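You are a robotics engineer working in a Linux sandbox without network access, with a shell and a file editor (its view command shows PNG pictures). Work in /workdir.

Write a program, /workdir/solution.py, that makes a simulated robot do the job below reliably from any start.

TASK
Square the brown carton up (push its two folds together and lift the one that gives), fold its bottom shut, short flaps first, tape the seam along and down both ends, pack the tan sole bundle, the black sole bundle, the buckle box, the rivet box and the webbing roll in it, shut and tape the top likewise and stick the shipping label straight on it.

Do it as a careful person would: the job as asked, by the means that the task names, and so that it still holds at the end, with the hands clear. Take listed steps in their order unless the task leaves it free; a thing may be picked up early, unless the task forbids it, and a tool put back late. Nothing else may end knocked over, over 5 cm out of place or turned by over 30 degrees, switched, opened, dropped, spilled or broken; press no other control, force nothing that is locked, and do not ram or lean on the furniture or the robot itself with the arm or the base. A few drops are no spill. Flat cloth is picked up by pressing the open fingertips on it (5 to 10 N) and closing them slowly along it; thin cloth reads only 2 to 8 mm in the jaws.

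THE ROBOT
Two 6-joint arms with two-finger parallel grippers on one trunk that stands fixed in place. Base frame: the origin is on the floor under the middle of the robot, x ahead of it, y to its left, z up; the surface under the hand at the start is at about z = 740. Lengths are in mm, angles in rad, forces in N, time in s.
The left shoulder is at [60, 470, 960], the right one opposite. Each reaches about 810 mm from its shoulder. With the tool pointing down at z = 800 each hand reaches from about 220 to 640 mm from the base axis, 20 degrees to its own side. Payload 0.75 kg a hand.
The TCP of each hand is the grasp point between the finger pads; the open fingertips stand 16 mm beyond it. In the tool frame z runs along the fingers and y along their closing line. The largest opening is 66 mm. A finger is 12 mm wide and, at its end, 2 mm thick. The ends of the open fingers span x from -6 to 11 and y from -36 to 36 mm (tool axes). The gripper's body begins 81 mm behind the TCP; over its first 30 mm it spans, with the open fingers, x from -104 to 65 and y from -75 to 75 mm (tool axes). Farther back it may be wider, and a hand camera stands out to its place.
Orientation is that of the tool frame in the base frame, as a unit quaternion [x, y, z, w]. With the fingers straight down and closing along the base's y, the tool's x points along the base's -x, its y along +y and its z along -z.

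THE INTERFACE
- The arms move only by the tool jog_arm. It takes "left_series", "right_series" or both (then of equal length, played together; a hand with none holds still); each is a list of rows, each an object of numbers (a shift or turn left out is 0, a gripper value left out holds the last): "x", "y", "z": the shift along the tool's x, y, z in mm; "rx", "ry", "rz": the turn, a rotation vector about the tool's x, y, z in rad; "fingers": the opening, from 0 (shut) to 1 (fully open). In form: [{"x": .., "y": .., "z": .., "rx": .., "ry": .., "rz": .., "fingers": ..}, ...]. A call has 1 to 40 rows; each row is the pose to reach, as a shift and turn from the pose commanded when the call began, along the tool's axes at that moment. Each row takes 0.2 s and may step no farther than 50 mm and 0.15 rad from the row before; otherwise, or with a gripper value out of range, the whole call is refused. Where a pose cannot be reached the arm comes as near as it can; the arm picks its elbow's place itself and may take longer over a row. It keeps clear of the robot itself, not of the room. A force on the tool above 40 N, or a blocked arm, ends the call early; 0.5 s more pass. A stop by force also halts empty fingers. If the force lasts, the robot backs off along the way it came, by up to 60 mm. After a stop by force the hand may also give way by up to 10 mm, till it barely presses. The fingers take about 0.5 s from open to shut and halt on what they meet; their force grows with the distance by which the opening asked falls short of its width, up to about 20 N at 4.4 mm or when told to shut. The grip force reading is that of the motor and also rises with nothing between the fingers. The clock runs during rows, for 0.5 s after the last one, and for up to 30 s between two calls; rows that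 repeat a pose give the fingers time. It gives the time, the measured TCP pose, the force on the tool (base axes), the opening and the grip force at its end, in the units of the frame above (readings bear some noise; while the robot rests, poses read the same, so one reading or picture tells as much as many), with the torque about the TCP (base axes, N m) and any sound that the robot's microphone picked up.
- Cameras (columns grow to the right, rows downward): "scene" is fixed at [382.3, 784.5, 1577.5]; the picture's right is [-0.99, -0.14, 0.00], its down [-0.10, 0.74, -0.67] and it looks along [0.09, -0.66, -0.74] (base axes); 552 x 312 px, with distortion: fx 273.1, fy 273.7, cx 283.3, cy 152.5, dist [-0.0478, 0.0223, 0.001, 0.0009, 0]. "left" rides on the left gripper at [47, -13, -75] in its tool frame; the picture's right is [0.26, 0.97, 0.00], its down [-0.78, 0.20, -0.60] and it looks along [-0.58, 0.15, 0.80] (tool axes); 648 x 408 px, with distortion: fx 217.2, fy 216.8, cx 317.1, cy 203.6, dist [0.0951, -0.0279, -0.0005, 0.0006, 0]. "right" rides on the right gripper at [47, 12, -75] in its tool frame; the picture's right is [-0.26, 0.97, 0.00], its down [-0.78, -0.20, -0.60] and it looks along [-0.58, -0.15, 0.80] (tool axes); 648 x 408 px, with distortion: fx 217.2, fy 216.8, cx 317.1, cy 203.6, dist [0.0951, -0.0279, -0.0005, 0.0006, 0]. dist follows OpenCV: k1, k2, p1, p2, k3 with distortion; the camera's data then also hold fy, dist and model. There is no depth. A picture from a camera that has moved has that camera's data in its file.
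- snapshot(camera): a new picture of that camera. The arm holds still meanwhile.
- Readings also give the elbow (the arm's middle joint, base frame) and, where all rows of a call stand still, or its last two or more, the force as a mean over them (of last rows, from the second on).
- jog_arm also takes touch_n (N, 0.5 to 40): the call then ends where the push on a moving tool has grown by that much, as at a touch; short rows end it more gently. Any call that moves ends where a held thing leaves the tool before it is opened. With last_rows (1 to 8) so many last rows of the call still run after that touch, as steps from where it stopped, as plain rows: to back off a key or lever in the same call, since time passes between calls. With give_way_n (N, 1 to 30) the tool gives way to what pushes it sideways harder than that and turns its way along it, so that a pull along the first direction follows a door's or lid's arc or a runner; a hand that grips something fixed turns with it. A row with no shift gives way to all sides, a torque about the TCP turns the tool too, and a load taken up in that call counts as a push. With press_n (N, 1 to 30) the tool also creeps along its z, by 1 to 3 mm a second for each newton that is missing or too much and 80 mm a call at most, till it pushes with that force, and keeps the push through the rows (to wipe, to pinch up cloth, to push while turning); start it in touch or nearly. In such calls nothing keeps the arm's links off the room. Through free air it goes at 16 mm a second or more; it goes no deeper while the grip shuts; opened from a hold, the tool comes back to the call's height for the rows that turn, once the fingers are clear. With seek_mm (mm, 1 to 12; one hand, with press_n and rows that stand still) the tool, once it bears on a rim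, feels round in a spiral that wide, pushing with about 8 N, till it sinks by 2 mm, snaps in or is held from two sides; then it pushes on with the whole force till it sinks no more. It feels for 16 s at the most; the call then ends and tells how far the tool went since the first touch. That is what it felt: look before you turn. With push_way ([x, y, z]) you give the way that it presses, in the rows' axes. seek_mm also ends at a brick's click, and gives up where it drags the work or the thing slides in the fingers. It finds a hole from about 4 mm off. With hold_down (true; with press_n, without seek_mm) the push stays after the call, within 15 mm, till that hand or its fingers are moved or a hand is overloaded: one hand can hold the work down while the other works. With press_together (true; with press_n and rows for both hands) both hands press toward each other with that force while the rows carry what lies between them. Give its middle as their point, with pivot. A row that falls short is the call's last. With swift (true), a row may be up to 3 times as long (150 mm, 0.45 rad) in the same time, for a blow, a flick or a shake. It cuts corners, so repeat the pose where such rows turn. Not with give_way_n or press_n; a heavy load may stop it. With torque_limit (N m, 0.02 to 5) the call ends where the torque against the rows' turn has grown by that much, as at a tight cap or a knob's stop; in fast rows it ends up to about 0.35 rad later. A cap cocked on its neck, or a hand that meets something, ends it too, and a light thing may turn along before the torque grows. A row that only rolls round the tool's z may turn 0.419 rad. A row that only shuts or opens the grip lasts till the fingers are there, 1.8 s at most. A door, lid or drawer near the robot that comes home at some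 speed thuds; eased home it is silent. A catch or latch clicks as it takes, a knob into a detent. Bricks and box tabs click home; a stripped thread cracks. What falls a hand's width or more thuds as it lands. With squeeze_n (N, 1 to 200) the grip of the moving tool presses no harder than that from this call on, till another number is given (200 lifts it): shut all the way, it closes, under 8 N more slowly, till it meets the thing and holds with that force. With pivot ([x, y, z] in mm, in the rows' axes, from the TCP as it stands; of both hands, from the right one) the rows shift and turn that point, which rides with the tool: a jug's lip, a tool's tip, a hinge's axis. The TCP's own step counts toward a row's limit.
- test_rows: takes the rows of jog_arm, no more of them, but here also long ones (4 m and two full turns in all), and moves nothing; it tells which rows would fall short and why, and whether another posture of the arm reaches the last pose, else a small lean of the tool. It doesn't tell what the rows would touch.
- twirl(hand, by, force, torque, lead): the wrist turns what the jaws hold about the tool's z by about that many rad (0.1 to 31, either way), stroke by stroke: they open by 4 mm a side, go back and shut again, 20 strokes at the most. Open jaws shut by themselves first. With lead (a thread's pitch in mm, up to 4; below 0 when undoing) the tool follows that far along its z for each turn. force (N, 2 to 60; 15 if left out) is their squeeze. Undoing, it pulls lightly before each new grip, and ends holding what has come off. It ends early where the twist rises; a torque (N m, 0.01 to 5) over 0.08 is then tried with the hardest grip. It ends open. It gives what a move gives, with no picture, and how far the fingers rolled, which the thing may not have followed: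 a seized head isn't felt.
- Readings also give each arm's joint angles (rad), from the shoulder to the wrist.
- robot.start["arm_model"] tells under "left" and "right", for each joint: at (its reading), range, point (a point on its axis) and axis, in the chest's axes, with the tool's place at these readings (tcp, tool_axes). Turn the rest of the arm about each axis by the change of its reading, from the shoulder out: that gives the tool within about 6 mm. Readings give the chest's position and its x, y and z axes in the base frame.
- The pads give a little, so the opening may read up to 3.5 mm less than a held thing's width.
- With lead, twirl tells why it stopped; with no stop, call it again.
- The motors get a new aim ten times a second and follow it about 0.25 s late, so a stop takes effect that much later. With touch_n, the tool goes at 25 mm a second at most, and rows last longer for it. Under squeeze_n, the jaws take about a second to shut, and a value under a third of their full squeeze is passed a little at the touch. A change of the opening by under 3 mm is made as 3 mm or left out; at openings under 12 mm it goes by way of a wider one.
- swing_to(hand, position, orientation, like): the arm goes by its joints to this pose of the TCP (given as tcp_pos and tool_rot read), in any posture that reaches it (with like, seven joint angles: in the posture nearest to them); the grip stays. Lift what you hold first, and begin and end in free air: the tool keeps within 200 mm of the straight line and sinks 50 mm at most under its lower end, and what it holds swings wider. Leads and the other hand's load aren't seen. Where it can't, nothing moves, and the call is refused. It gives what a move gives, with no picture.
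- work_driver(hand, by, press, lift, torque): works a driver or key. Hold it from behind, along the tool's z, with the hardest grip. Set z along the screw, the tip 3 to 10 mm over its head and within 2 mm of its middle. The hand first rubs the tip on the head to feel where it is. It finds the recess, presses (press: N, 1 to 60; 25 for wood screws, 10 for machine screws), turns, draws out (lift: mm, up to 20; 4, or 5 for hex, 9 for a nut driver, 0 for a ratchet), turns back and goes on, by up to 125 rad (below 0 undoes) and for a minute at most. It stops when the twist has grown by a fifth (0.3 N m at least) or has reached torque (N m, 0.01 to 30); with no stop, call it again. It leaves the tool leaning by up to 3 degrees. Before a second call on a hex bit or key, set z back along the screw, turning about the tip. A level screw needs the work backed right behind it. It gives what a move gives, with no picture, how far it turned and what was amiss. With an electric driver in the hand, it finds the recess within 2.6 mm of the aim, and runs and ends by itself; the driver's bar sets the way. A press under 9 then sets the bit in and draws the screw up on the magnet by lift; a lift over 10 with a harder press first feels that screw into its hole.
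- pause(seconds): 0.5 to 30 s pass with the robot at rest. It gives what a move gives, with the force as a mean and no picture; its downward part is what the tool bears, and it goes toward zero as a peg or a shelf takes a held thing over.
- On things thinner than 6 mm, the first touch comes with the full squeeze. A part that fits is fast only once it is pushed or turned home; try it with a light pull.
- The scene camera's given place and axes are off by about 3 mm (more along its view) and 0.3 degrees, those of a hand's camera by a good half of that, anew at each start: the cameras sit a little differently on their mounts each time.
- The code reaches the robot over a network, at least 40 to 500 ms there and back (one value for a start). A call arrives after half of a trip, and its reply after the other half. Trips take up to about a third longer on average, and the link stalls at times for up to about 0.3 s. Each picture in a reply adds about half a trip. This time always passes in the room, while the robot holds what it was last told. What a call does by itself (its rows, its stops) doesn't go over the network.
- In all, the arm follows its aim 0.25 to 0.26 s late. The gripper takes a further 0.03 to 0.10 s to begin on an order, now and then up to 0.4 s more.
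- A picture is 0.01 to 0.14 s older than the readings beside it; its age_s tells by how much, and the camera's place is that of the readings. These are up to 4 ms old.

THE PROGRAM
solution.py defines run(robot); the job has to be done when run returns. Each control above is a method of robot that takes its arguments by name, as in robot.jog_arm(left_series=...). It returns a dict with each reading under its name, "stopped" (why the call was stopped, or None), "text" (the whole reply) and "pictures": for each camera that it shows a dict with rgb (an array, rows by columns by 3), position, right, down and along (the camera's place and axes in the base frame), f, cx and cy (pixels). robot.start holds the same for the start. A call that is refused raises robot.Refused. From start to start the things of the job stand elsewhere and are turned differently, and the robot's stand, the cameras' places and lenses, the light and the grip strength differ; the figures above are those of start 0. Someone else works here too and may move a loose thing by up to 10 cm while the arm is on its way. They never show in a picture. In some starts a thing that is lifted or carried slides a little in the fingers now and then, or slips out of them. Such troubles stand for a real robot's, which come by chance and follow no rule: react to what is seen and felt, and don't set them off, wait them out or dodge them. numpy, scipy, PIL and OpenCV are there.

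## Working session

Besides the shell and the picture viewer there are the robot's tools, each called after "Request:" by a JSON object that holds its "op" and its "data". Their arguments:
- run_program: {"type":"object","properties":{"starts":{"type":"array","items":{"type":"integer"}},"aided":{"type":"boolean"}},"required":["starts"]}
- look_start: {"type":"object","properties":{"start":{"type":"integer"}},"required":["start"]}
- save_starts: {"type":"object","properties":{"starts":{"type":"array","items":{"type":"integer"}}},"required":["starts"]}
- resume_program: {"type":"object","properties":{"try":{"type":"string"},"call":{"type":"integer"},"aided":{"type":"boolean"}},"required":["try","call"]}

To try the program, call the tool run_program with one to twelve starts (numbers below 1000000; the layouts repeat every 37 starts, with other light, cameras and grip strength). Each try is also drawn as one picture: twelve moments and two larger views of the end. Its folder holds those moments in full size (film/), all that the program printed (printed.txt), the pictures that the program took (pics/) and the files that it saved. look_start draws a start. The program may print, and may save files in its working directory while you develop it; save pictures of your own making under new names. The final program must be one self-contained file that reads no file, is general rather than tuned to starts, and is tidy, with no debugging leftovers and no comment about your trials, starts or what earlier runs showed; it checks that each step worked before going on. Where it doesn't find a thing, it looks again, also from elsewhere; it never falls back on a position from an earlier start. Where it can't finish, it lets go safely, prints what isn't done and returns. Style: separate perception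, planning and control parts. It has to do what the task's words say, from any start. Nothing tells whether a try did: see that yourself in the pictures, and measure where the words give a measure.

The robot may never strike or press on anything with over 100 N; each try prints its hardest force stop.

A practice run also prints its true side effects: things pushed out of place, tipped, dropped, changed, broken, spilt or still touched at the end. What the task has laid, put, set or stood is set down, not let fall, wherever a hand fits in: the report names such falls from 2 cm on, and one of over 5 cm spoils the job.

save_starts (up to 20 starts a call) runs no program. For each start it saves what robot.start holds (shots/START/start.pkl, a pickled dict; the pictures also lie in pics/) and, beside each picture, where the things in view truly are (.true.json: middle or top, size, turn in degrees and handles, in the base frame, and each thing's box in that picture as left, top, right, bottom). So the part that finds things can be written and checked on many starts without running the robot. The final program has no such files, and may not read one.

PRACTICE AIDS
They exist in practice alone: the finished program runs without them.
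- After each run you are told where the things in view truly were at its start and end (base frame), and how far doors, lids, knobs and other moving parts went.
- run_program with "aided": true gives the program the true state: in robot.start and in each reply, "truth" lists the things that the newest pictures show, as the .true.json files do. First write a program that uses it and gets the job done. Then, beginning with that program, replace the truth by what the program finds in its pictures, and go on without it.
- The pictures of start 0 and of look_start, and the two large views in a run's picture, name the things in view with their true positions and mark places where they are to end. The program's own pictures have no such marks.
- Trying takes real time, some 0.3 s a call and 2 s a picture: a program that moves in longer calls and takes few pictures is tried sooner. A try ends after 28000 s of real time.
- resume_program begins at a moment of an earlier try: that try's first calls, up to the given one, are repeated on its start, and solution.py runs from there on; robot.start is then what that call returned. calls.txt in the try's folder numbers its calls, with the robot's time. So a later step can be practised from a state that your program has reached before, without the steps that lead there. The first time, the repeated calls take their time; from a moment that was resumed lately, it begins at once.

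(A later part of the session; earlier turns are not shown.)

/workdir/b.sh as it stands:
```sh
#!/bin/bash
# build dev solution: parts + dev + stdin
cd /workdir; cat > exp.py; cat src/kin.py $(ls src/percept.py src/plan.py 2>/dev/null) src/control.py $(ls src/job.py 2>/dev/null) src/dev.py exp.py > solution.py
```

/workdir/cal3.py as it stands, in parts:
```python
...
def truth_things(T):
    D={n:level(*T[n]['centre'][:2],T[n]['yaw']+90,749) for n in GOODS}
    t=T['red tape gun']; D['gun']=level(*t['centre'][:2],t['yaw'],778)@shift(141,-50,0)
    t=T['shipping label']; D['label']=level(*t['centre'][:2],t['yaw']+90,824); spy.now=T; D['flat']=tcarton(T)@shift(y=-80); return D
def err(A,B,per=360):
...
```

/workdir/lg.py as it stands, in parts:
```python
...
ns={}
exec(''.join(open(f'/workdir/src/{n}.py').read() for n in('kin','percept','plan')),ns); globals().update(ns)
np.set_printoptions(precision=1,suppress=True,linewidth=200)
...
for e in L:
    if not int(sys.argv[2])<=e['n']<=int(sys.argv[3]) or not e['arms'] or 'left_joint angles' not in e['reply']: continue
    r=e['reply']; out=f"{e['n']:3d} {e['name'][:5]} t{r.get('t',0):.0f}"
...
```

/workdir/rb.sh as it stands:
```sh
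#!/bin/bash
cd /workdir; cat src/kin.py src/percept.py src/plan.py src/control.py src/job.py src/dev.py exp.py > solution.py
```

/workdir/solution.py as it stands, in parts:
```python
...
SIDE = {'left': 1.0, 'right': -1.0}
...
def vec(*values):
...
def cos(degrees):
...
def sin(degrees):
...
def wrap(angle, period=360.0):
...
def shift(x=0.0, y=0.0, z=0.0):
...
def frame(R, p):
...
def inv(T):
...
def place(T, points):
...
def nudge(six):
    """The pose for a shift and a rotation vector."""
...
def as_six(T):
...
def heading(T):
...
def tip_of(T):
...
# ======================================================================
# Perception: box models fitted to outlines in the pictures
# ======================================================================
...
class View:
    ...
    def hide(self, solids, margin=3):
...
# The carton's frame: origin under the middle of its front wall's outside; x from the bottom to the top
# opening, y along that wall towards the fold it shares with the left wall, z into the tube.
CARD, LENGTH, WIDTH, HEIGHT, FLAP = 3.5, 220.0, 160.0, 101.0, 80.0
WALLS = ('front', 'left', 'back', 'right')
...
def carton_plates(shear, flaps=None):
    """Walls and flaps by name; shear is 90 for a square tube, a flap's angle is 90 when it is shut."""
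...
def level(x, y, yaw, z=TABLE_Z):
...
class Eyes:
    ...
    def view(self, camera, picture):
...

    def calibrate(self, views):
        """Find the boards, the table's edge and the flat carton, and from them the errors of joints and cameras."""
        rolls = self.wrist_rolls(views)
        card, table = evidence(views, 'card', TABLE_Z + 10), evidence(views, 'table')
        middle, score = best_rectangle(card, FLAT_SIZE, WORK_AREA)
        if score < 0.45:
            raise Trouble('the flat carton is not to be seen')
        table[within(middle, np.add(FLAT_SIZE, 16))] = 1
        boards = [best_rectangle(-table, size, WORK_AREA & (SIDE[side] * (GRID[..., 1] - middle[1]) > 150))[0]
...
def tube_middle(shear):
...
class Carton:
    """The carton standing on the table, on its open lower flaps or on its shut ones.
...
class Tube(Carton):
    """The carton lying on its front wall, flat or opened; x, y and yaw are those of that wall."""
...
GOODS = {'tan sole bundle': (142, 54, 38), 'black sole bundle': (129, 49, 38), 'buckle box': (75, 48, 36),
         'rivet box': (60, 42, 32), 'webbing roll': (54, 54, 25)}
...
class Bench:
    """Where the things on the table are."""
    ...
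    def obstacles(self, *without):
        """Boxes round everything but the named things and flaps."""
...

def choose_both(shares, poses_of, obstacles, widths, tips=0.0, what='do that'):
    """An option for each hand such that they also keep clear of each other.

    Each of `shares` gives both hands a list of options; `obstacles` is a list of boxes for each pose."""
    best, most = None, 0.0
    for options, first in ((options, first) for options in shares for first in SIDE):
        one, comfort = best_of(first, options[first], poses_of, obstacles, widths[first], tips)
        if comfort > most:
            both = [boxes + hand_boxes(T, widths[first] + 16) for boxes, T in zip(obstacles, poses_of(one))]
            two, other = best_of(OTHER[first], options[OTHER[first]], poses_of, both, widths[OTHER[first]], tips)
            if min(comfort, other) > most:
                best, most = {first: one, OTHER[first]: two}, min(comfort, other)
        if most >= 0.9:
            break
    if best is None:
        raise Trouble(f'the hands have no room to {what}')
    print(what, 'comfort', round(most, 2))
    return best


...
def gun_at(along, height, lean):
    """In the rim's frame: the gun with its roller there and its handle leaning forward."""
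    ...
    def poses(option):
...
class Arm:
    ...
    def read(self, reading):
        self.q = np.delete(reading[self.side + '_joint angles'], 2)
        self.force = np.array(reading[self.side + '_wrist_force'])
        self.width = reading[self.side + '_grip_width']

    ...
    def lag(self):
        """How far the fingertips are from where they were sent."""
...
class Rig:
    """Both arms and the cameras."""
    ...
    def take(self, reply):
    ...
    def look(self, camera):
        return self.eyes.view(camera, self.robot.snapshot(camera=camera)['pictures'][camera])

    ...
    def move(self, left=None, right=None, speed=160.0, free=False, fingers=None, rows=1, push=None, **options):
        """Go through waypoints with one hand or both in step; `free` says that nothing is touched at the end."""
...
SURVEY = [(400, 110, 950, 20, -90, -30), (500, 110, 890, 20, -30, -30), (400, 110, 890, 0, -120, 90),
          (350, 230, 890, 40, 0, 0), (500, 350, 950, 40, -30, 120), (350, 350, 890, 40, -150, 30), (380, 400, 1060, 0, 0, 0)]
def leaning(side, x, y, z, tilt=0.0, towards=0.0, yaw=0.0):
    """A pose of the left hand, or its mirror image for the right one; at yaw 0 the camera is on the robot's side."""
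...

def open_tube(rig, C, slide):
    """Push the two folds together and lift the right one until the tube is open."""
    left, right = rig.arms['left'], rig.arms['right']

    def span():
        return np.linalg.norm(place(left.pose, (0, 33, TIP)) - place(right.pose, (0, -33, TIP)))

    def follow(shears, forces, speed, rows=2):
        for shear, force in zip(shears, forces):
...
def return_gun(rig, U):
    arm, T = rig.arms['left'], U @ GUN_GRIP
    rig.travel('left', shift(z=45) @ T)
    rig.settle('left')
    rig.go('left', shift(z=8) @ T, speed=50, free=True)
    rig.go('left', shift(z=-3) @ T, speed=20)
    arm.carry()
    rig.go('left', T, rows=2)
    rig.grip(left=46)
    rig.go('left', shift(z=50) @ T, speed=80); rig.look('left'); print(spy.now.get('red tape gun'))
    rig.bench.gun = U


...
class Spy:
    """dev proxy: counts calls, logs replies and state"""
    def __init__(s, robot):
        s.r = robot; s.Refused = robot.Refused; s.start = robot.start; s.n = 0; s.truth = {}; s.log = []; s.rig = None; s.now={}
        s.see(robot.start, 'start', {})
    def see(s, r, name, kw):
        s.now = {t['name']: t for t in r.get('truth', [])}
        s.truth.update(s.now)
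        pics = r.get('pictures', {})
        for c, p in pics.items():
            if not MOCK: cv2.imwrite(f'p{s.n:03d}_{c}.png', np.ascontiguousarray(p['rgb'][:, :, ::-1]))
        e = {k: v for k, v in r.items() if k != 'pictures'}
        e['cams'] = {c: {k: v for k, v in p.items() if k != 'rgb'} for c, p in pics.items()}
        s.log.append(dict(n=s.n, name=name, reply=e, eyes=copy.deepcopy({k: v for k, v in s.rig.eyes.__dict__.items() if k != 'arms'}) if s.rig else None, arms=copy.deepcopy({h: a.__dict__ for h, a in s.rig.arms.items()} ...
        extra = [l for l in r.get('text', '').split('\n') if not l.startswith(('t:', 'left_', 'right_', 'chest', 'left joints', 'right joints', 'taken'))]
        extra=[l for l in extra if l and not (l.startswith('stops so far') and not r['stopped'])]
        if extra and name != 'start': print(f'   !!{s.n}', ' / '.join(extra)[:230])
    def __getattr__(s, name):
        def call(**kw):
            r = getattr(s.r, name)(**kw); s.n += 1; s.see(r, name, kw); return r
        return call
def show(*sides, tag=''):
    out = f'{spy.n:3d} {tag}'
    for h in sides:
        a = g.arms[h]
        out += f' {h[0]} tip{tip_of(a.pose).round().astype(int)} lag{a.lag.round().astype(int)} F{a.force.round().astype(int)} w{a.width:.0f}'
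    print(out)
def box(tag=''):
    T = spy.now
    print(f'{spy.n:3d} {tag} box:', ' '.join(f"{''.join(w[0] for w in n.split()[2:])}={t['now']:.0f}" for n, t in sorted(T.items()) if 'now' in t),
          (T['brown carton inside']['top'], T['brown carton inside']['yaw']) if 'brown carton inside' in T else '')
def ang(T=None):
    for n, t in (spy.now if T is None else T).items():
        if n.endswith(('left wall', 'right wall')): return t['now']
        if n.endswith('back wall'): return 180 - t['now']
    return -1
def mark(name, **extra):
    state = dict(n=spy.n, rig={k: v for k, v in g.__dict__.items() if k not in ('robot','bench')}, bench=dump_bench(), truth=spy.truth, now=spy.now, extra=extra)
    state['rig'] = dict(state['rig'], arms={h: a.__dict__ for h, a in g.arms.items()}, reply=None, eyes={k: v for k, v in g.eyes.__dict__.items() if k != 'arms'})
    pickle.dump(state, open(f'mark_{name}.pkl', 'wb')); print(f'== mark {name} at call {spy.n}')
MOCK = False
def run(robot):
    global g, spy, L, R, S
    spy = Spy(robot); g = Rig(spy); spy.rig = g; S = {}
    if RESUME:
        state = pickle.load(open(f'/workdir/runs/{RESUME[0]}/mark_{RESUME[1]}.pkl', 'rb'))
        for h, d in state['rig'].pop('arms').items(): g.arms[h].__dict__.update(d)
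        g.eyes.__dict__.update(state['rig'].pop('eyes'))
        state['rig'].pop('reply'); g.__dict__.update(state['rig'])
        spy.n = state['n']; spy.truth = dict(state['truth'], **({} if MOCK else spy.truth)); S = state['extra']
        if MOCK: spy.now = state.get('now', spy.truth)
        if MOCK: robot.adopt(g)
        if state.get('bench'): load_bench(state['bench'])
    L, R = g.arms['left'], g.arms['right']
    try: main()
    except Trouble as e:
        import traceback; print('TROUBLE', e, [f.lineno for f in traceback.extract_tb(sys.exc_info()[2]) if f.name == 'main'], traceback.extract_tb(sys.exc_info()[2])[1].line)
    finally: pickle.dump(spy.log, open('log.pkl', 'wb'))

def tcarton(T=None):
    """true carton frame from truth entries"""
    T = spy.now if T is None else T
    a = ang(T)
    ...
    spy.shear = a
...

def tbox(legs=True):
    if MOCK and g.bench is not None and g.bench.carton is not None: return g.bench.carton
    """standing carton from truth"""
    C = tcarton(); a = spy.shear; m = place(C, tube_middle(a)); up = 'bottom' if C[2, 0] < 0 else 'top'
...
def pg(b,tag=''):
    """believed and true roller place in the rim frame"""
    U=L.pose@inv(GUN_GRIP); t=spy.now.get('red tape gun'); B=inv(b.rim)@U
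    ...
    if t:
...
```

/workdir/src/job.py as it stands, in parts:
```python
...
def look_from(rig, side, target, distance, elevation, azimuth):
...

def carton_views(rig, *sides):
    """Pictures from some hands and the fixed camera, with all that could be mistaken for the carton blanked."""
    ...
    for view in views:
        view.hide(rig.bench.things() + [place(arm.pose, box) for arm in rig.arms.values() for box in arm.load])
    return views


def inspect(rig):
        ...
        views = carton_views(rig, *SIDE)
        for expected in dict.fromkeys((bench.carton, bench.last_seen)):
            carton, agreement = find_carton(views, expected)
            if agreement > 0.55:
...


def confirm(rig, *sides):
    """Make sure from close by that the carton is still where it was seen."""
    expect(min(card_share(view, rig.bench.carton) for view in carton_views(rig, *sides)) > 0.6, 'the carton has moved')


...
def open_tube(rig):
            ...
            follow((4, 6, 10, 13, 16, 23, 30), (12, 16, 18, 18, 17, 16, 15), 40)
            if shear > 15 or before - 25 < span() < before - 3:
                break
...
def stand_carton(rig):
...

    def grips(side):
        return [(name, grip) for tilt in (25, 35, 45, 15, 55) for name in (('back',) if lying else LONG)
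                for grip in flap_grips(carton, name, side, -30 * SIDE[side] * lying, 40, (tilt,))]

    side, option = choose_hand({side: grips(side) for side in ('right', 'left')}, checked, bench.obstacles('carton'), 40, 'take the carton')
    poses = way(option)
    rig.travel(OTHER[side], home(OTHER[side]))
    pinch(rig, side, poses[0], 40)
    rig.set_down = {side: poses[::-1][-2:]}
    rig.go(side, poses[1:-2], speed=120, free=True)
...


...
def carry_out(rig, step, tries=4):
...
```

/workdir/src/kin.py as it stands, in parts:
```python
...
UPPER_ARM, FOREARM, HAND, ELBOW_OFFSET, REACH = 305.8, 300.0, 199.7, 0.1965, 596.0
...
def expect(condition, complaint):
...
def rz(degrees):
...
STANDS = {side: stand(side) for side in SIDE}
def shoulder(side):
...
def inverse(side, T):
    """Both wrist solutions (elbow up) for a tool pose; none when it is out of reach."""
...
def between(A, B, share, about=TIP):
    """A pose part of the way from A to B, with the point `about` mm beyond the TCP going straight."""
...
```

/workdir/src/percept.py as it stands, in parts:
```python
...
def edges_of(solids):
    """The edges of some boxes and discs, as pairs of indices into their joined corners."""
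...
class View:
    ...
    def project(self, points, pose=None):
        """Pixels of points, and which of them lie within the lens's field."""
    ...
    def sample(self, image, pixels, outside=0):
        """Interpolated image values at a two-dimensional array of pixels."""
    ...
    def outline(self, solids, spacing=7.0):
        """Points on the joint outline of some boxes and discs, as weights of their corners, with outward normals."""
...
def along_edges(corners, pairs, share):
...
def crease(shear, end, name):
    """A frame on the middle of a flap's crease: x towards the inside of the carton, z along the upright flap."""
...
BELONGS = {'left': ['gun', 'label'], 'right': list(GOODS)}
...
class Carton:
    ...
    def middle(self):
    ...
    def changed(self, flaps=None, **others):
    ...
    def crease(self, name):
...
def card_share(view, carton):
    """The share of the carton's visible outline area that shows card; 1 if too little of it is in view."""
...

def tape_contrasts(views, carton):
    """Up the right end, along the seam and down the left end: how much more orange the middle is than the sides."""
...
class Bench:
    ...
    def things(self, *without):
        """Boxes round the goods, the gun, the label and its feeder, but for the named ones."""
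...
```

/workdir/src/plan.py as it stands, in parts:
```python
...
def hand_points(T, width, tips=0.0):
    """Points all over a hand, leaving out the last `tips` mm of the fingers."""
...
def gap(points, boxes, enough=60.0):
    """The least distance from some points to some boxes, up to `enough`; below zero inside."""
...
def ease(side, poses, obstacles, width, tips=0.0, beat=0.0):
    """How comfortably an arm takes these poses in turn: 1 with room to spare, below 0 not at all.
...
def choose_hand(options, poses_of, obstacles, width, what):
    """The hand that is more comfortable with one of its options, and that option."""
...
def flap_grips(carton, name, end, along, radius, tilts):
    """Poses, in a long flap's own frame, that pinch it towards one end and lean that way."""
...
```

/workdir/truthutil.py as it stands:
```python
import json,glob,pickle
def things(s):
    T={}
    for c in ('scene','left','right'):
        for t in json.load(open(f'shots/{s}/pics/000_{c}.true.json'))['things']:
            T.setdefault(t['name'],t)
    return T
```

```bash
cd /workdir && cat > ed.py <<'E'
K,P,L,C,J,D=(f'/workdir/src/{n}.py' for n in ('kin','percept','plan','control','job','dev'))
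def sub(path, old, new, count=1):
    s=open(path).read(); assert s.count(old)>=1, (path, old[:60]); open(path,'w').write(s.replace(old,new,count))
def cut(path, start, end, new):
    s=open(path).read(); a=s.index(start); b=s.index(end,a) if end else len(s); open(path,'w').write(s[:a]+new+s[b:])
E
python3 - <<'E'
from ed import *
sub(J,"-30 * SIDE[side] * lying","30 * SIDE[side] * lying")
sub(J,"""    side, option = choose_hand({side: grips(side) for side in ('right', 'left')}, checked, bench.obstacles('carton'), 40, 'take the carton')
""","""    obstacles = [bench.obstacles(*LONG)] * 2 + [bench.obstacles('carton')] * 8
    side, option = choose_hand({side: grips(side) for side in ('right', 'left')}, checked, obstacles, 40, 'take the carton')
""")
sub(J,"rig.set_down = {side: poses[::-1][-2:]}","rig.set_down = {side: poses[1::-1]}")
sub(J,"view.hide(rig.bench.things() + [place","view.hide(rig.bench.things(*rig.bench.packed) + [place")
sub(J,"""    expect(min(card_share(view, rig.bench.carton) for view in carton_views(rig, *sides)) > 0.6, 'the carton has moved')""",
"""    for view in carton_views(rig, *sides):
        view.hide(rig.bench.things())
        expect(card_share(view, rig.bench.carton) > 0.6, 'the carton has moved')""")
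E
cp src/dev.py src/dev_old.py
cat > src/dev.py <<'E'


import pickle, os, sys, copy, time, traceback
np.set_printoptions(precision=1, suppress=True, linewidth=250)
RESUME, MOCK, AID, UNTIL, main = None, False, False, 99, None
T0 = time.time()
def log(*a):
    line = f'{spy.n:4d} {spy.t:4.0f}s {(time.time() - T0) / 60:4.1f}m ' + ' '.join(map(str, a))
    if MOCK == 2: print(line)
    open('log.txt', 'a').write(line + '\n')
def say(*a):
    log(*a)
    if MOCK != 2: print(spy.n, *a)
class Spy:
    """dev proxy: counts calls, logs replies and state"""
    def __init__(s, robot):
        s.r = robot; s.Refused = robot.Refused; s.start = robot.start; s.n = 0; s.t = 0; s.truth = {}; s.log = []; s.rig = None; s.now = {}; s.tag = ''; s.shear = 2.0
    def see(s, r, name):
        s.now = {t['name']: t for t in r.get('truth', [])}; s.t = r.get('t', s.t)
        held = [{'gun': 'red tape gun', 'label': 'shipping label'}.get(a.holds, a.holds) for a in s.rig.arms.values()] if s.rig else []
        for n, t in s.now.items():
            if n in s.truth and n not in held and not n.startswith('brown') and 'centre' in t and not (s.rig.bench and n in s.rig.bench.packed):
                d = np.subtract(t['centre'], s.truth[n]['centre'])
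                if np.linalg.norm(d) > 4: log('   MOVED', n, d, t['centre'], t['yaw'], t['tilt'])
        s.truth.update(s.now)
        if MOCK: return
        pics = r.get('pictures', {})
        for c, p in pics.items(): cv2.imwrite(f'p{s.n:03d}_{c}.png', np.ascontiguousarray(p['rgb'][:, :, ::-1]))
        e = {k: v for k, v in r.items() if k != 'pictures'}
        e['cams'] = {c: {k: v for k, v in p.items() if k != 'rgb'} for c, p in pics.items()}
        s.log.append(dict(n=s.n, name=name, tag=s.tag, reply=e, state=state() if s.rig and (pics or name != 'snapshot') else None))
        extra = [l for l in r.get('text', '').split('\n') if not l.startswith(('t:', 'left_', 'right_', 'chest', 'left joints', 'right joints', 'taken'))]
        extra = [l for l in extra if l and not (l.startswith('stops so far') and not r['stopped'])]
        if extra and name != 'start': log('   !!', ' / '.join(extra)[:230])
    def __getattr__(s, name):
        def call(**kw):
            r = getattr(s.r, name)(**kw); s.n += 1; s.see(r, name); return r
        return call
def plain(c): return (type(c).__name__, c.x, c.y, c.yaw, c.shear, c.legs, dict(c.flaps))
def unplain(p): return globals()[p[0]](*p[1:])
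def state():
    b = g.bench and dict(g.bench.__dict__, views=None, seen_at=None, carton=plain(g.bench.carton), last_seen=plain(g.bench.last_seen))
    return copy.deepcopy(dict(bench=b, arms={h: a.__dict__ for h, a in g.arms.items()}, eyes={k: v for k, v in g.eyes.__dict__.items() if k != 'arms'}, stands=STANDS))
def restore(g, st):
    for h, d in st['arms'].items(): g.arms[h].__dict__.update(copy.deepcopy(d))
    g.eyes.__dict__.update(st['eyes']); STANDS.update(st['stands'])
    if st['bench']:
        g.bench = object.__new__(Bench); g.bench.__dict__.update(copy.deepcopy(st['bench']), carton=unplain(st['bench']['carton']), last_seen=unplain(st['bench']['last_seen']))
def mark(name):
    if not MOCK: pickle.dump(dict(n=spy.n, state=state(), truth=spy.truth, step=spy.step), open(f'mark_{name}.pkl', 'wb')); pickle.dump(spy.log, open('log.pkl', 'wb'))
def show(*sides, tag=''):
    log(tag, *[f'{h[0]} tip{tip_of(a.pose).round().astype(int)} lag{a.lag.round().astype(int)} F{a.force.round().astype(int)} w{a.width:.0f}' for h in sides for a in [g.arms[h]]])
def ang(T=None):
    for n, t in (spy.now if T is None else T).items():
        if n.endswith(('left wall', 'right wall')): return t['now']
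        if n.endswith('back wall'): return 180 - t['now']
    return -1
def tcarton(T=None):
    """true carton frame from truth entries"""
    T = spy.now if T is None else T
    a = ang(T)
    if a < 0: a = spy.shear
    spy.shear = a
    fl = {(n.split()[3], n.split()[2]): t['now'] for n, t in T.items() if n.endswith('flap')}
    pl = carton_plates(a, fl); A, B, U, V = [], [], [], []
    ys = dict(front=(0, 1, 0), left=(0, -cos(a), sin(a)), back=(0, -1, 0), right=(0, cos(a), -sin(a)))
    for n, t in T.items():
        w = n.split()
        if n == 'brown carton': A.append(pl['front'].mean(0)); B.append(t['centre'])
        elif n.endswith('wall') and w[0] == 'brown': A.append(pl[w[2]].mean(0)); B.append(t['centre']); U.append((-1, 0, 0)); V.append(t['axis'])
        elif n.endswith('flap'): A.append(pl[w[3], w[2]].mean(0)); B.append(t['centre']); U.append(vec(*ys[w[2]]) * (1 if w[3] == 'bottom' else -1)); V.append(t['axis'])
    if len(A) < 2: return None
    A, B = np.array(A), np.array(B, float)
    M = (B - B.mean(0)).T @ (A - A.mean(0)) + 3000 * np.array(V).T @ np.array(U)
    u, _, vt = np.linalg.svd(M); Rm = u @ np.diag([1, 1, np.linalg.det(u @ vt)]) @ vt
    return frame(Rm, B.mean(0) - Rm @ A.mean(0))
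def tbox(T=None):
    """carton from truth"""
    C = tcarton(T)
    if C is None: return None
    a = spy.shear; m = place(C, tube_middle(a)); up = 'bottom' if C[2, 0] < 0 else 'top'
    if abs(C[2, 0]) < 0.7: c = Tube(*C[:2, 3], heading(C), a); c.tilt = np.degrees(np.arccos(min(1, C[2, 2]))); c.up = C[2, 3] - 740; return c
    fl = {n.split()[2]: t['now'] for n, t in spy.truth.items() if n.endswith(up + ' flap')}
    yaw = np.degrees(np.arctan2(C[1, 1], C[0, 1])); fl = {**dict.fromkeys(WALLS, 0.0), **fl}
    if up == 'top': fl = dict(fl, front=fl['back'], back=fl['front']); a = 180 - a
    if abs(wrap(yaw - 70)) > 90: yaw = wrap(yaw + 180); fl = dict(front=fl['back'], back=fl['front'], left=fl['right'], right=fl['left'])
    c = Carton(m[0], m[1], yaw, a, up == 'bottom', fl); c.tilt = np.degrees(np.arccos(min(1, abs(C[2, 0])))); c.up = m[2] - c.middle[2]; return c
def tell(c):
    if c is None: return '-'
    return (f"{'T' if isinstance(c, Tube) else 'L' if c.legs else 'U'} {c.x:.0f},{c.y:.0f} h{c.yaw:.1f} sh{c.shear:.0f} " + ('' if isinstance(c, Tube) else ' '.join(f'{k[0]}{c.flaps[k]:.0f}' for k in WALLS))
            + (f' tilt{c.tilt:.0f} up{c.up:.0f}' if hasattr(c, 'tilt') and (c.tilt > 1.5 or abs(c.up) > 2) else ''))
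def tthing(n, T=None):
    t = (spy.truth if T is None else T).get({'gun': 'red tape gun', 'label': 'shipping label'}.get(n, n))
    if t is None: return None
    if n == 'gun': return level(*t['centre'][:2], t['yaw'], 778) @ shift(141, -50, 0)
    return level(*t['centre'][:2], t['yaw'] + 90, t['centre'][2] - (GOODS[n][2] / 2 if n in GOODS else 0))
def off(n, A):
    B = tthing(n)
    if A is None or B is None: return 'none' if A is None else f'{A[:3, 3].round()} {heading(A):.0f}'
    at = (-141, 50, 0) if n == 'gun' else (0, 0, 0)
    return np.r_[place(A, at) - place(B, at), 0 if 'roll' in n else wrap(heading(A) - heading(B), 180)].round().astype(int).tolist()
def pg():
    """believed and true roller place in the rim frame"""
    L, b = g.arms['left'], g.bench.carton
    U = L.pose @ L.held; t = spy.now.get('red tape gun'); B = inv(b.rim) @ U
    s = f'   roller {B[:3,3].round()} lean {np.degrees(np.arctan2(-B[0,0],-B[2,0])):.0f} lag{(inv(b.rim)[:3,:3]@(U[:3,3]-(L.goal@L.held)[:3,3])).round()} F{(inv(b.rim)[:3,:3]@L.force).round()} w{L.width:.1f}'
    c = tbox()
    if t and c:
        c0, h = (place(inv(c.rim), p) for p in (t['centre'], t['handles'][0])); d = h - c0; l = np.degrees(np.arctan2(d[0], d[2]) - np.arctan2(18, 93))
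        s += f" TRUE {(c0-gun_at(0,0,l)[:3,:3]@(-141,50,0)).round()} lean {l:.0f} {tell(c)}"
    log(s)
def wrapped(name, before=None, after=None, owner=None):
    f = getattr(owner, name) if owner else globals()[name]
    def w(*a, **k):
        if before: before(*a, **k)
        r = f(*a, **k)
        if after:
            r2 = after(r, *a, **k); r = r if r2 is None else r2
        return r
    setattr(owner, name, w) if owner else globals().__setitem__(name, w)
def instrument():
    for n in ('shift_flat open_tube stand_carton bend fold_short_flap fold_long_flaps flip pick_up put_back put_in peel_label lay_label wipe_label recover look_for').split():
        def before(rig, *a, n=n, **k):
            spy.tag = n; mark(f'{spy.n}'); log('>', n, *[x if isinstance(x, (str, tuple)) else tell(x) for x in a if isinstance(x, (str, tuple, Carton))])
        wrapped(n, before, lambda r, *a, **k: None if MOCK else log('  done', tell(tbox())))
    for n in ('choose_both', 'choose_hand'):
        wrapped(n, None, lambda r, *a, **k: log('   chose', str(r if isinstance(r, dict) else r[0])[:110]) if 'array' not in str(r if isinstance(r, dict) else r[0]) else None)
    if MOCK: return
    def found(r, views, expected):
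        t = tbox(); log(f'  SEEN {tell(r[0])} ({r[1]:.2f}) TRUE {tell(t)}')
        if t and AID:
            c = r[0]; e = [np.hypot(c.x - t.x, c.y - t.y) / 8, abs(wrap(c.yaw - t.yaw)) / 4, abs(c.shear - t.shear) / 8] + [abs(c.flaps[k] - t.flaps[k]) / 8 for k in LONG] + [(c.flaps[k] > 50) != (t.flaps[k] > 50) for k in SHORT]
            if max(e) >= 1 or r[1] <= 0.55 or type(c) != type(t) or c.legs != t.legs: say('AIDED carton'); return t, 1.0
    wrapped('find_carton', None, found)
    def refined(r, views, n, T, *a):
        log('  refine', n, off(n, r), 'from', off(n, T))
    wrapped('refine', None, refined)
    wrapped('card_share', None, lambda r, view, c: log(f'   share {view.camera} {r:.2f}', tell(tbox()) if view.camera == 'scene' else ''))
    wrapped('roll', None, lambda *a, **k: pg(), Taping)
    wrapped('grip', None, lambda r, rig, *a, **k: show(*[h for h in SIDE if h in k], tag='   grip'), Rig)
    wrapped('wait', None, lambda r, rig, *a: show(*SIDE, tag='   held ' + tell(tbox())), Rig)
    def calibrated(r, rig, *a):
        t = tbox(spy.truth); F = r['flat'] @ shift(y=80)
        log('  cal', *[f'{n[:5]}{off(n, T)}' for n, T in r.items() if n in BELONGS['left'] + BELONGS['right']], f'flat {F[:2,3]} {heading(F):.1f} TRUE {tell(t)} edge {r["edge"][0,3]:.0f}')
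    wrapped('calibrate', None, calibrated, Rig)
def run(robot):
    global g, spy
    spy = Spy(robot); g = Rig(spy); spy.step = 0; spy.see(robot.start, 'start'); spy.rig = g; instrument()
    if RESUME:
        m = pickle.load(open(f'/workdir/runs/{RESUME[0]}/mark_{RESUME[1]}.pkl', 'rb'))
        restore(g, m['state']); spy.n, spy.step, spy.truth = m['n'], m['step'], dict(m['truth'], **({} if MOCK else spy.truth))
        if 'left_joint angles' not in g.reply: g.reply = dict(g.reply, t=-1)
    if MOCK: robot.adopt(g)
    try:
        if main: return main()
        for spy.step in range(spy.step, min(UNTIL, len(STEPS))):
            what, step = STEPS[spy.step]; log('==', spy.step, what); mark(f's{spy.step}')
            def logged(rig, again):
                try: step(rig, again)
                except Trouble as e:
                    log('TROUBLE', e, [f.name for f in traceback.extract_tb(sys.exc_info()[2]) if f.name not in ('w', 'logged', 'expect')]); print(spy.n, end=' '); raise
            if not carry_out(g, logged, 1 if MOCK else 4): say('GAVE UP', what); break
        else: say('finished')
        if g.bench and UNTIL > 20: carry_out(g, clear_hands)
    except Trouble as e: say('TROUBLE', e)
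    finally:
        log('end'); mark('end')
E
cat > mock.py <<'E'
"""python3 mock.py [-v] starts...: plan the whole job with believed = true state"""
import sys,pickle,os,time,numpy as np
sys.path.insert(0,'/workdir'); import truthutil
def one(start,verbose):
    os.chdir('/workdir'); ns={}
    exec(compile(open('/workdir/solution.py').read(),'/workdir/solution.py','exec'),ns); ns['MOCK']=2 if verbose else 1
    N=type('N',(),{'__getattr__':lambda s,k:ns[k]})()
    class M:
        class Refused(Exception): pass
        def __init__(s):
            s.start=pickle.load(open(f'/workdir/shots/{start}/start.pkl','rb')); s.T=truthutil.things(start)
            s.start['truth']=list(s.T.values()); s.w={'left':66,'right':66}; s.t=0
        def adopt(s,g): pass
        def rep(s):
            r=dict(s.start); r['pictures']={}; r['text']='t:'; r['t']=s.t; r['truth']=[]
            for h,a in ns['g'].arms.items():
                r[h+'_joint angles']=list(np.insert(a.q_goal,2,0)); r[h+'_grip_width']=s.w[h]
            return r
        def jog_arm(s,**k):
            s.t+=0.8+0.2*max(len(k.get(h+'_series',[])) for h in s.w)
            for h in s.w:
                prev=np.eye(4)
                for r in k.get(h+'_series',[]):
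                    T=N.nudge(np.array([r[a] for a in ('x','y','z','rx','ry','rz')])); d=N.as_six(N.inv(prev)@T); prev=T
                    if np.linalg.norm(d[:3])>50 or np.linalg.norm(d[3:])>.15: print('ROW TOO LONG',d)
                    if 'fingers' in r: s.w[h]=r['fingers']*66 or (40 if ns['spy'].tag=='pick_up' else 2.5)
            return s.rep()
        def pause(s,seconds): s.t+=seconds; return s.rep()
    m=M(); L=pickle.load(open('/workdir/layouts.pkl','rb'))[start%37]
    def survey(rig,again):
        rig.move(N.leaning('left',*N.SURVEY[0]),N.leaning('right',*N.SURVEY[0]))
        rig.bench=N.Bench(L)
        for side,board in rig.bench.boards.items():
            for way in N.FROM_ABOVE[:2]: N.look_from(rig,side,N.place(board,(0,0,50)),*way)
    ns['STEPS'][0]=('survey',survey); ns['Rig'].look=lambda s,c:None
    ns['carton_views']=lambda *a:[]; ns['find_carton']=lambda v,e:(e,1.0)
    ns['refine']=lambda v,n,T,*a: None if n=='label' and a and 'label' in ns['g'].bench.places else T
    if 'tape_contrasts' in ns: ns['tape_contrasts']=lambda v,c:np.full(15,1.0*(c.flaps['front']>85))
    ex=ns['expect']; ns['expect']=lambda c,w: None if 'missed' in w else ex(c,w)
    src=open('/workdir/solution.py').read(); a=src.index('def open_tube'); b=src.index('\ndef ',a)
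    exec(src[a:b].replace('if shear > 15 or','if True or'),ns)
    os.makedirs(f'/tmp/m{start}',exist_ok=True); os.chdir(f'/tmp/m{start}'); open('log.txt','w'); t=time.time(); print(f'[{start}]',end=' ',flush=True); ns['run'](m)
    print(f'     calls {ns["spy"].n} sim {m.t:.0f}s cpu {time.time()-t:.0f}s',flush=True)
for a in sys.argv[1:]:
    if a!='-v': one(int(a),'-v' in sys.argv)
E
cat > vlib.py <<'E'
import pickle,numpy as np,cv2,sys,glob,types
for f in ('kin','percept','plan','control','job','dev'): exec(compile(open(f'/workdir/src/{f}.py').read(),f'/workdir/src/{f}.py','exec'))
spy=types.SimpleNamespace(now={},truth={},shear=2.0,n=0,t=0)
def load(run):
    """pictures of a run with the readings before them"""
    lg=pickle.load(open(f'/workdir/runs/{run}/log.pkl','rb')); out=[]; last=None; truth={}
    for e in lg:
        r=e['reply']; now={t['name']:t for t in r.get('truth',[])}; truth=dict(truth,**now)
        if 'left_joint angles' in r: last=r
        for c,p in r['cams'].items():
            out.append(dict(n=e['n'],cam=c,meta=p,file=f'/workdir/runs/{run}/p{e["n"]:03d}_{c}.png',reading=last,truth=truth,now=now,state=e.get('state'),tag=e.get('tag')))
    return out
def rig_of(s):
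    r=Rig(types.SimpleNamespace(start=s['reading']))
    if s['state']: restore(r,s['state'])
    r.take(s['reading']); spy.now,spy.truth=s['now'],s['truth']; return r
def pic(s): return dict(s['meta'],rgb=cv2.imread(s['file'])[:,:,::-1])
def view_of(s,things=False):
    r=rig_of(s); v=r.eyes.view(s['cam'],pic(s))
    if things: v.hide(r.bench.things(*r.bench.packed)+[place(a.pose,b) for a in r.arms.values() for b in a.load])
    return v
E
sed -n '/^def draw/,/^    cv2.imwrite/p;/^def grey/,$p' src_ctx3/vlib.py 2>/dev/null >> vlib.py; grep -c "def draw" vlib.py; ls src_ctx3
```

```text
0
control.py
dev.py
dev0.py
job.py
kin.py
percept.py
plan.py
```

```bash
cd /workdir && cat >> vlib.py <<'E'
def draw(v,parts,scale=1,wire=False):
    im=np.clip(v.rgb,0,255).astype(np.uint8)[:,:,::-1].copy(); im[v.hidden>0]=im[v.hidden>0]//2+np.uint8([40,0,0])
    im=cv2.resize(im,None,fx=scale,fy=scale,interpolation=cv2.INTER_CUBIC)
    for c,solids in parts:
        if wire:
            pairs=edges_of(solids); share=np.tile(np.linspace(0,1,25),len(pairs)); pairs=np.repeat(pairs,25,0)
        else: pairs,share,normal=v.outline(solids)
        if not len(pairs): continue
        px,ok=v.project(along_edges(np.concatenate(solids),pairs,share))
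        for u in px[ok]: cv2.circle(im,tuple(np.round((u+.5)*scale-.5).astype(int).tolist()),0 if wire else 1,(255,0,255),-1)
    return im
def tile(ims,cols,path):
    H=max(i.shape[0] for i in ims);W=max(i.shape[1] for i in ims); M=np.zeros(((len(ims)+cols-1)//cols*H,cols*W,3),np.uint8)
    for k,i in enumerate(ims): M[k//cols*H:k//cols*H+i.shape[0],k%cols*W:k%cols*W+i.shape[1]]=i
    cv2.imwrite(path,M)
def grey(a): return cv2.cvtColor(np.clip(128+127*a,0,255).astype(np.uint8),cv2.COLOR_GRAY2BGR)
def face(v,F,x0,x1,y0,y1,px=3,step=20):
    """picture rectified on the xy plane of frame F (x right, y up)"""
    Y,X=np.meshgrid(np.arange(y1,y0,-1/px),np.arange(x0,x1,1/px),indexing='ij')
    p,ok=v.project(place(F,np.dstack([X,Y,0*X]).reshape(-1,3))); p=np.where(ok[:,None],p,-50).reshape(*X.shape,2)
    im=np.clip(v.sample(v.rgb,p),0,255).astype(np.uint8)[:,:,::-1].copy()
    for y in range(int(np.ceil(y0/step)*step),int(y1),step):
        r=int((y1-y)*px); cv2.putText(im,str(y),(0,r+4),0,.35,(0,255,255),1)
        for x in range(int(np.ceil(x0/step)*step),int(x1),step): cv2.circle(im,(int((x-x0)*px),r),1,(0,255,255),-1)
    for x in range(int(np.ceil(x0/step)*step),int(x1),step): cv2.putText(im,str(x),(int((x-x0)*px)-10,10),0,.35,(0,255,255),1)
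    return im
E
cat > mklay.py <<'E'
from vlib import *
import truthutil
C={s:pickle.load(open(f'/tmp/c{s}.pkl','rb'))[2] for s in (0,3,6,14,18,22,27,31)}
R={s:load(f'072_start{s}')[-1]['truth'] for s in C}
def rigid(A,B):
    A,B=np.array(A)[:,:2],np.array(B)[:,:2]; a,b=A-A.mean(0),B-B.mean(0)
    th=np.degrees(np.arctan2((a[:,0]*b[:,1]-a[:,1]*b[:,0]).sum(),(a*b).sum())); T=shift(*B.mean(0))@rz(th)@shift(*-A.mean(0))
    return T,np.abs(place(T,np.c_[A,0*A[:,0]])[:,:2]-B).max()
ref=R[3]; out={}
for s in range(37):
    T=dict(truthutil.things(s),**R.get(s,{})); f={}
    ns=[n for n in GOODS if n in T]; M,res=rigid([ref[n]['centre'] for n in ns],[T[n]['centre'] for n in ns])
    f['right']=M@C[3]['right']
    for n in GOODS: f[n]=tthing(n,T) if n in T else M@tthing(n,ref)
    M=tthing('label',T)@inv(tthing('label',ref)); f['label']=tthing('label',T); f['left']=M@C[3]['left']; f['gun']=tthing('gun',T) if 'red tape gun' in T else M@tthing('gun',ref)
    yaw=T['brown carton inside']['yaw']+90; top=np.array(T['brown carton inside']['top']); f['flat']=level(*place(shift(*top)@rz(yaw),(45,-80,0))[:2],yaw)
    dx=round((f['left'][0,3]-460)/50)*50; f['edge']=level(250+dx,0,0)
    if s in C: print('   ',[err for n in ('left','right','edge') for err in [(f[n]-C[s][n])[:2,3].round()]]); f.update({n:C[s][n] for n in ('left','right','edge')})
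    print(s,len(ns),round(res),dx,f['left'][:2,3].round(),f['right'][:2,3].round(),round(heading(f['right'])))
    out[s]=f
pickle.dump(out,open('layouts.pkl','wb'))
E
python3 mklay.py | paste -sd' ' | fold -w 230; echo "" | ./b.sh; python3 mock.py -v 1
```

```text
    [array([-3.,  2.]), array([ 2., -4.]), array([ 1., -0.])] 0 5 0 0 [463. 431.] [ 513. -288.] -10 1 5 0 0 [455. 388.] [ 469. -323.] 1 2 5 1 0 [444. 388.] [ 468. -316.] 3     [array([0., 0.]), array([0., 0.]), array([3., 0.])] 3 
5 0 0 [455. 338.] [ 463. -363.] -2 4 5 0 50 [498. 384.] [ 523. -300.] 3 5 5 1 0 [455. 338.] [ 478. -371.] -13     [array([-5.,  6.]), array([1., 4.]), array([ 1., -0.])] 6 5 0 -50 [426. 381.] [ 451. -315.] -4 7 5 1 0 [455. 438.] [
 427. -247.] 0 8 5 0 50 [511. 389.] [ 548. -326.] -6 9 5 0 0 [455. 438.] [ 491. -259.] -7 10 5 1 0 [450. 387.] [ 480. -312.] -8 11 5 1 -50 [419. 386.] [ 445. -309.] -4 12 5 1 -50 [425. 335.] [ 456. -386.] 21 13 5 0 0 [459. 339.] [
 466. -358.] 9     [array([-5.,  4.]), array([2., 5.]), array([2., 0.])] 14 5 0 0 [482. 482.] [ 465. -205.] 0 15 5 0 -50 [425. 385.] [ 427. -313.] 10 16 5 0 50 [505. 438.] [ 544. -255.] 8 17 5 0 50 [492. 334.] [ 550. -345.] -3    
 [array([-6.,  5.]), array([-0.,  4.]), array([ 0., -0.])] 18 5 1 100 [561. 433.] [ 570. -269.] -6 19 5 1 -50 [414. 283.] [ 414. -397.] 4 20 5 1 -50 [430. 340.] [ 429. -347.] 5 21 5 1 0 [457. 432.] [ 499. -301.] 10     [array([-2.
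,  2.]), array([-1., -1.]), array([2., 0.])] 22 5 0 50 [507. 335.] [ 462. -383.] 83 23 5 0 0 [455. 438.] [ 469. -272.] 1 24 5 1 50 [505. 338.] [ 544. -369.] 4 25 5 0 0 [450. 386.] [ 462. -312.] 5 26 5 1 50 [505. 388.] [ 524. -310.
] 13     [array([-2.,  3.]), array([1., 1.]), array([ 2., -0.])] 27 5 1 50 [520. 382.] [ 530. -325.] -8 28 5 0 0 [452. 433.] [ 494. -242.] 3 29 5 0 0 [455. 388.] [ 484. -290.] 1 30 5 0 0 [455. 288.] [ 463. -413.] -3     [array([-7
., -1.]), array([-5., -2.]), array([-3., -0.])] 31 5 0 -50 [425. 287.] [ 426. -417.] 0 32 5 0 0 [455. 288.] [ 469. -423.] 1 33 4 0 50 [486. 437.] [ 473. -266.] 1 34 5 1 -50 [420. 335.] [ 450. -352.] 0 35 5 1 0 [455. 288.] [ 471. -
398.] 2 36 5 0 0 [465. 388.] [ 500. -297.] 9
[1]    0    0s  0.0m == 0 survey
   5    9s  0.0m == 1 squaring the carton up
   5    9s  0.0m > open_tube
  36   71s  0.0m > stand_carton
  36   71s  0.0m TROUBLE neither hand has room to take the carton ['square_up', 'stand_carton', 'choose_hand', '<lambda>']
36 Trouble: neither hand has room to take the carton
  36   71s  0.0m > recover
  40   76s  0.0m GAVE UP squaring the carton up
  42   82s  0.0m end
     calls 42 sim 82s cpu 1s
```

```bash
cd /workdir && cat >> src/dev.py <<'E'
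def why(side, poses, obstacles, width, tips=0):
    for k, T in enumerate(poses):
        f = inverse(side, T); st = np.linalg.norm(T[:3, 3] - HAND * T[:3, 2] - shoulder(side))
        boxes = obstacles[k] if isinstance(obstacles[0], list) else obstacles; P = hand_points(T, width, tips)
        gs = [gap(P, [b]) for b in boxes]; j = int(np.argmin(gs)); i = int(np.argmin([gap(p[None], [boxes[j]]) for p in P]))
        print(f'  {side[0]}{k} st{st:.0f}', np.degrees(f[0]).round() if f else None, f'gap {gs[j]:.0f} box{j}', boxes[j].mean(0).round(), 'hand pt', place(inv(T), P[i]).round())
def explain(limit=2):
    """print why the first options fail"""
    f = best_of
    def w(side, options, poses_of, obstacles, width, tips=0.0):
        r = f(side, options, poses_of, obstacles, width, tips)
        if r[0] is None and spy.__dict__.setdefault('told', 0) < limit:
            spy.told += 1
            why(side, poses_of(max(options, key=lambda o: ease(side, poses_of(o), obstacles, width, tips, -9))), obstacles, width, tips)
        return r
    globals()['best_of'] = w
E
sed -i "s/    ex=ns\['expect'\]/    if '-w' in sys.argv: ns['explain']()\n    ex=ns['expect']/; s/if a!='-v':/if a[0]!='-':/" mock.py; ./rb.sh; python3 mock.py -w 1
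```

```text
[1]   r0 st230 [ 51.  33. 147. 176.  90. -90.] gap 2 box1 [-98.   0. 419.] hand pt [  -8.  -38. -205.]
  r1 st282 [ 52.  34. 136. 177.  80. -90.] gap -2 box23 [ 353. -177.  809.] hand pt [-61. -30. -92.]
  r2 st275 [ 52.   6. 137. 176.  54. -88.] gap 60 box0 [650.   0. 690.] hand pt [-16.  20. -72.]
  r3 st325 [ 49.  -0. 126. 160.  25. -55.] gap 60 box0 [650.   0. 690.] hand pt [-16.  20. -72.]
  r4 st389 [ 43.   3. 111.  88.  19.  33.] gap 60 box0 [650.   0. 690.] hand pt [-16.  20. -72.]
  r5 st454 [38. 13. 94. 60. 37. 77.] gap 60 box0 [650.   0. 690.] hand pt [-16.  20. -72.]
  r6 st509 [33. 27. 77. 57. 55. 98.] gap 60 box0 [650.   0. 690.] hand pt [-16.  20. -72.]
  r7 st498 [33. 29. 81. 60. 52. 92.] gap 60 box0 [650.   0. 690.] hand pt [-16.  20. -72.]
  r8 st495 [33. 30. 82. 61. 51. 90.] gap 60 box0 [650.   0. 690.] hand pt [-16.  20. -72.]
  r9 st483 [29. 24. 86. 60. 56. 90.] gap 60 box0 [650.   0. 690.] hand pt [-16.  20. -72.]
  l0 st381 [  75.   41.  113. -148.   68.   77.] gap -1 box1 [-98.   0. 419.] hand pt [ -25.  -76. -112.]
  l1 st428 [  71.   45.  101. -150.   60.   74.] gap -1 box18 [353.  46. 811.] hand pt [ 58. -35. -72.]
  l2 st424 [  71.   27.  103. -142.   46.   62.] gap 60 box0 [650.   0. 690.] hand pt [-16.  20. -72.]
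  l3 st442 [  66.   18.   98. -117.   20.   50.] gap 60 box0 [650.   0. 690.] hand pt [-16.  20. -72.]
  l4 st480 [ 58.  18.  86. -10.  16. -44.] gap 60 box0 [650.   0. 690.] hand pt [-16.  20. -72.]
  l5 st525 [ 49.  25.  71.  25.  39. -64.] gap 60 box0 [650.   0. 690.] hand pt [-16.  20. -72.]
  l6 st566 [ 41.  37.  53.  37.  62. -59.] gap 60 box0 [650.   0. 690.] hand pt [-16.  20. -72.]
  l7 st554 [ 41.  38.  59.  40.  57. -64.] gap 60 box0 [650.   0. 690.] hand pt [-16.  20. -72.]
  l8 st551 [ 41.  38.  60.  40.  56. -65.] gap 60 box0 [650.   0. 690.] hand pt [-16.  20. -72.]
  l9 st540 [ 38.  32.  65.  41.  59. -66.] gap 60 box0 [650.   0. 690.] hand pt [-16.  20. -72.]
36 Trouble: neither hand has room to take the carton
40 GAVE UP squaring the carton up
     calls 42 sim 82s cpu 1s
```

```bash
cd /workdir && cat > t1.py <<'E'
from vlib import *
L=pickle.load(open('layouts.pkl','rb'))[1]; B=Bench(L)
import sys
for x,y in ((435,-21),(450,-21),(470,60)):
  carton=B.carton=Tube(x,y,0,56); hanging=carton.changed(shear=80); goal=Carton(380,-45,90,80)
  def way(grip,name='back'):
        about = shift(*place(inv(hanging.crease(name)), hanging.middle))
        start, end = (stage.crease(name) @ about for stage in (carton, goal))
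        high = shift(z=930 - start[2, 3]) @ start, shift(z=45) @ end
        p=[T @ inv(about) @ grip for T in [start] + [between(*high, share, 0) for share in np.linspace(0, 1, 5)] + [shift(z=8) @ end, shift(z=-2) @ end]]
        return [p[0]@shift(z=-55),*p]
  print(x,y)
  for side in SIDE:
    for tilt in (0,15,25,35,45):
      for along in (45,):
        for c,G in enumerate(flap_grips(carton,'back',side,along*SIDE[side],45,(tilt,))):
            P=way(G); qs=[inverse(side,T) for T in P]
            if not all(qs): continue
            qs=np.degrees([q[0] for q in qs]); gaps=[gap(hand_points(T,40),B.obstacles(*LONG)) for T in P[:2]]
            print(' ',side[0],tilt,along,c,'q4',qs[[0,1,2,3,4,5,6],3].round().astype(int),'q5min',qs[:,4].min().round(),'q6',qs[[0,4,-1],5].round(),'gaps',np.round(gaps))
E
python3 t1.py
```

```text
435 -21
  l 35 45 0 q4 [-130 -134 -126  -94  -29    9   26] q5min 29.0 q6 [ 69. -25. -55.] gaps [-28.   2.]
  l 35 45 1 q4 [-130 -134 -126  -94  -29    9   26] q5min 29.0 q6 [-111.  155.  125.] gaps [-28.   2.]
  l 45 45 0 q4 [-147 -150 -143 -119   -9   26   38] q5min 15.0 q6 [ 78. -45. -67.] gaps [-11.   1.]
  l 45 45 1 q4 [-147 -150 -143 -119   -9   26   38] q5min 15.0 q6 [-102.  135.  113.] gaps [-11.   2.]
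  r 25 45 0 q4 [-121 -129 -122  -92  -35    0   18] q5min 36.0 q6 [ 79. -20. -50.] gaps [-36.   2.]
  r 25 45 1 q4 [-121 -129 -122  -92  -35    0   18] q5min 36.0 q6 [-101.  160.  130.] gaps [-36.   2.]
  r 35 45 0 q4 [-138 -144 -138 -110  -24   14   28] q5min 22.0 q6 [ 85. -32. -59.] gaps [-28.   2.]
  r 35 45 1 q4 [-138 -144 -138 -110  -24   14   28] q5min 22.0 q6 [-95. 148. 121.] gaps [-28.  -0.]
  r 45 45 0 q4 [-157 -161 -157 -147   20   33   40] q5min 11.0 q6 [ 89. -76. -71.] gaps [-11.   2.]
  r 45 45 1 q4 [-157 -161 -157 -147   20   33   40] q5min 11.0 q6 [-91. 104. 109.] gaps [-11.  -2.]
450 -21
  l 35 45 0 q4 [-132 -135 -127  -94  -27    9   26] q5min 29.0 q6 [ 70. -27. -55.] gaps [-13.   2.]
  l 35 45 1 q4 [-132 -135 -127  -94  -27    9   26] q5min 29.0 q6 [-110.  153.  125.] gaps [-13.   2.]
  l 45 45 0 q4 [-149 -152 -145 -121   -6   26   38] q5min 15.0 q6 [ 78. -48. -67.] gaps [2. 1.]
  l 45 45 1 q4 [-149 -152 -145 -121   -6   26   38] q5min 15.0 q6 [-102.  132.  113.] gaps [2. 2.]
  r 25 45 0 q4 [-124 -131 -125  -92  -34    1   18] q5min 36.0 q6 [ 79. -21. -50.] gaps [-25.   2.]
  r 25 45 1 q4 [-124 -131 -125  -92  -34    1   18] q5min 36.0 q6 [-101.  159.  130.] gaps [-25.   2.]
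  r 35 45 0 q4 [-141 -147 -141 -112  -22   14   28] q5min 22.0 q6 [ 85. -34. -59.] gaps [-13.   2.]
  r 35 45 1 q4 [-141 -147 -141 -112  -22   14   28] q5min 22.0 q6 [-95. 146. 121.] gaps [-13.  -0.]
  r 45 45 0 q4 [-161 -164 -161 -151   23   33   40] q5min 12.0 q6 [ 89. -80. -71.] gaps [2. 2.]
  r 45 45 1 q4 [-161 -164 -161 -151   23   33   40] q5min 12.0 q6 [-91. 100. 109.] gaps [ 2. -2.]
470 60
  l 35 45 0 q4 [-141 -145 -139 -106  -23   11   26] q5min 25.0 q6 [ 80. -32. -55.] gaps [2. 2.]
  l 35 45 1 q4 [-141 -145 -139 -106  -23   11   26] q5min 25.0 q6 [-100.  148.  125.] gaps [2. 2.]
  l 45 45 0 q4 [-160 -162 -158 -142   10   29   38] q5min 13.0 q6 [ 85. -66. -67.] gaps [2. 1.]
  l 45 45 1 q4 [-160 -162 -158 -142   10   29   38] q5min 13.0 q6 [-95. 114. 113.] gaps [2. 2.]
  r 25 45 0 q4 [-123 -127 -120  -86  -33    0   18] q5min 39.0 q6 [ 68. -22. -50.] gaps [-5.  2.]
  r 25 45 1 q4 [-123 -127 -120  -86  -33    0   18] q5min 39.0 q6 [-112.  158.  130.] gaps [-5.  2.]
  r 35 45 0 q4 [-139 -142 -135 -103  -23   12   28] q5min 25.0 q6 [ 76. -32. -59.] gaps [2. 2.]
  r 35 45 1 q4 [-139 -142 -135 -103  -23   12   28] q5min 25.0 q6 [-104.  148.  121.] gaps [ 2. -0.]
  r 45 45 0 q4 [-157 -159 -154 -137   10   31   40] q5min 13.0 q6 [ 83. -65. -71.] gaps [2. 2.]
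  r 45 45 1 q4 [-157 -159 -154 -137   10   31   40] q5min 13.0 q6 [-97. 115. 109.] gaps [ 2. -2.]
```

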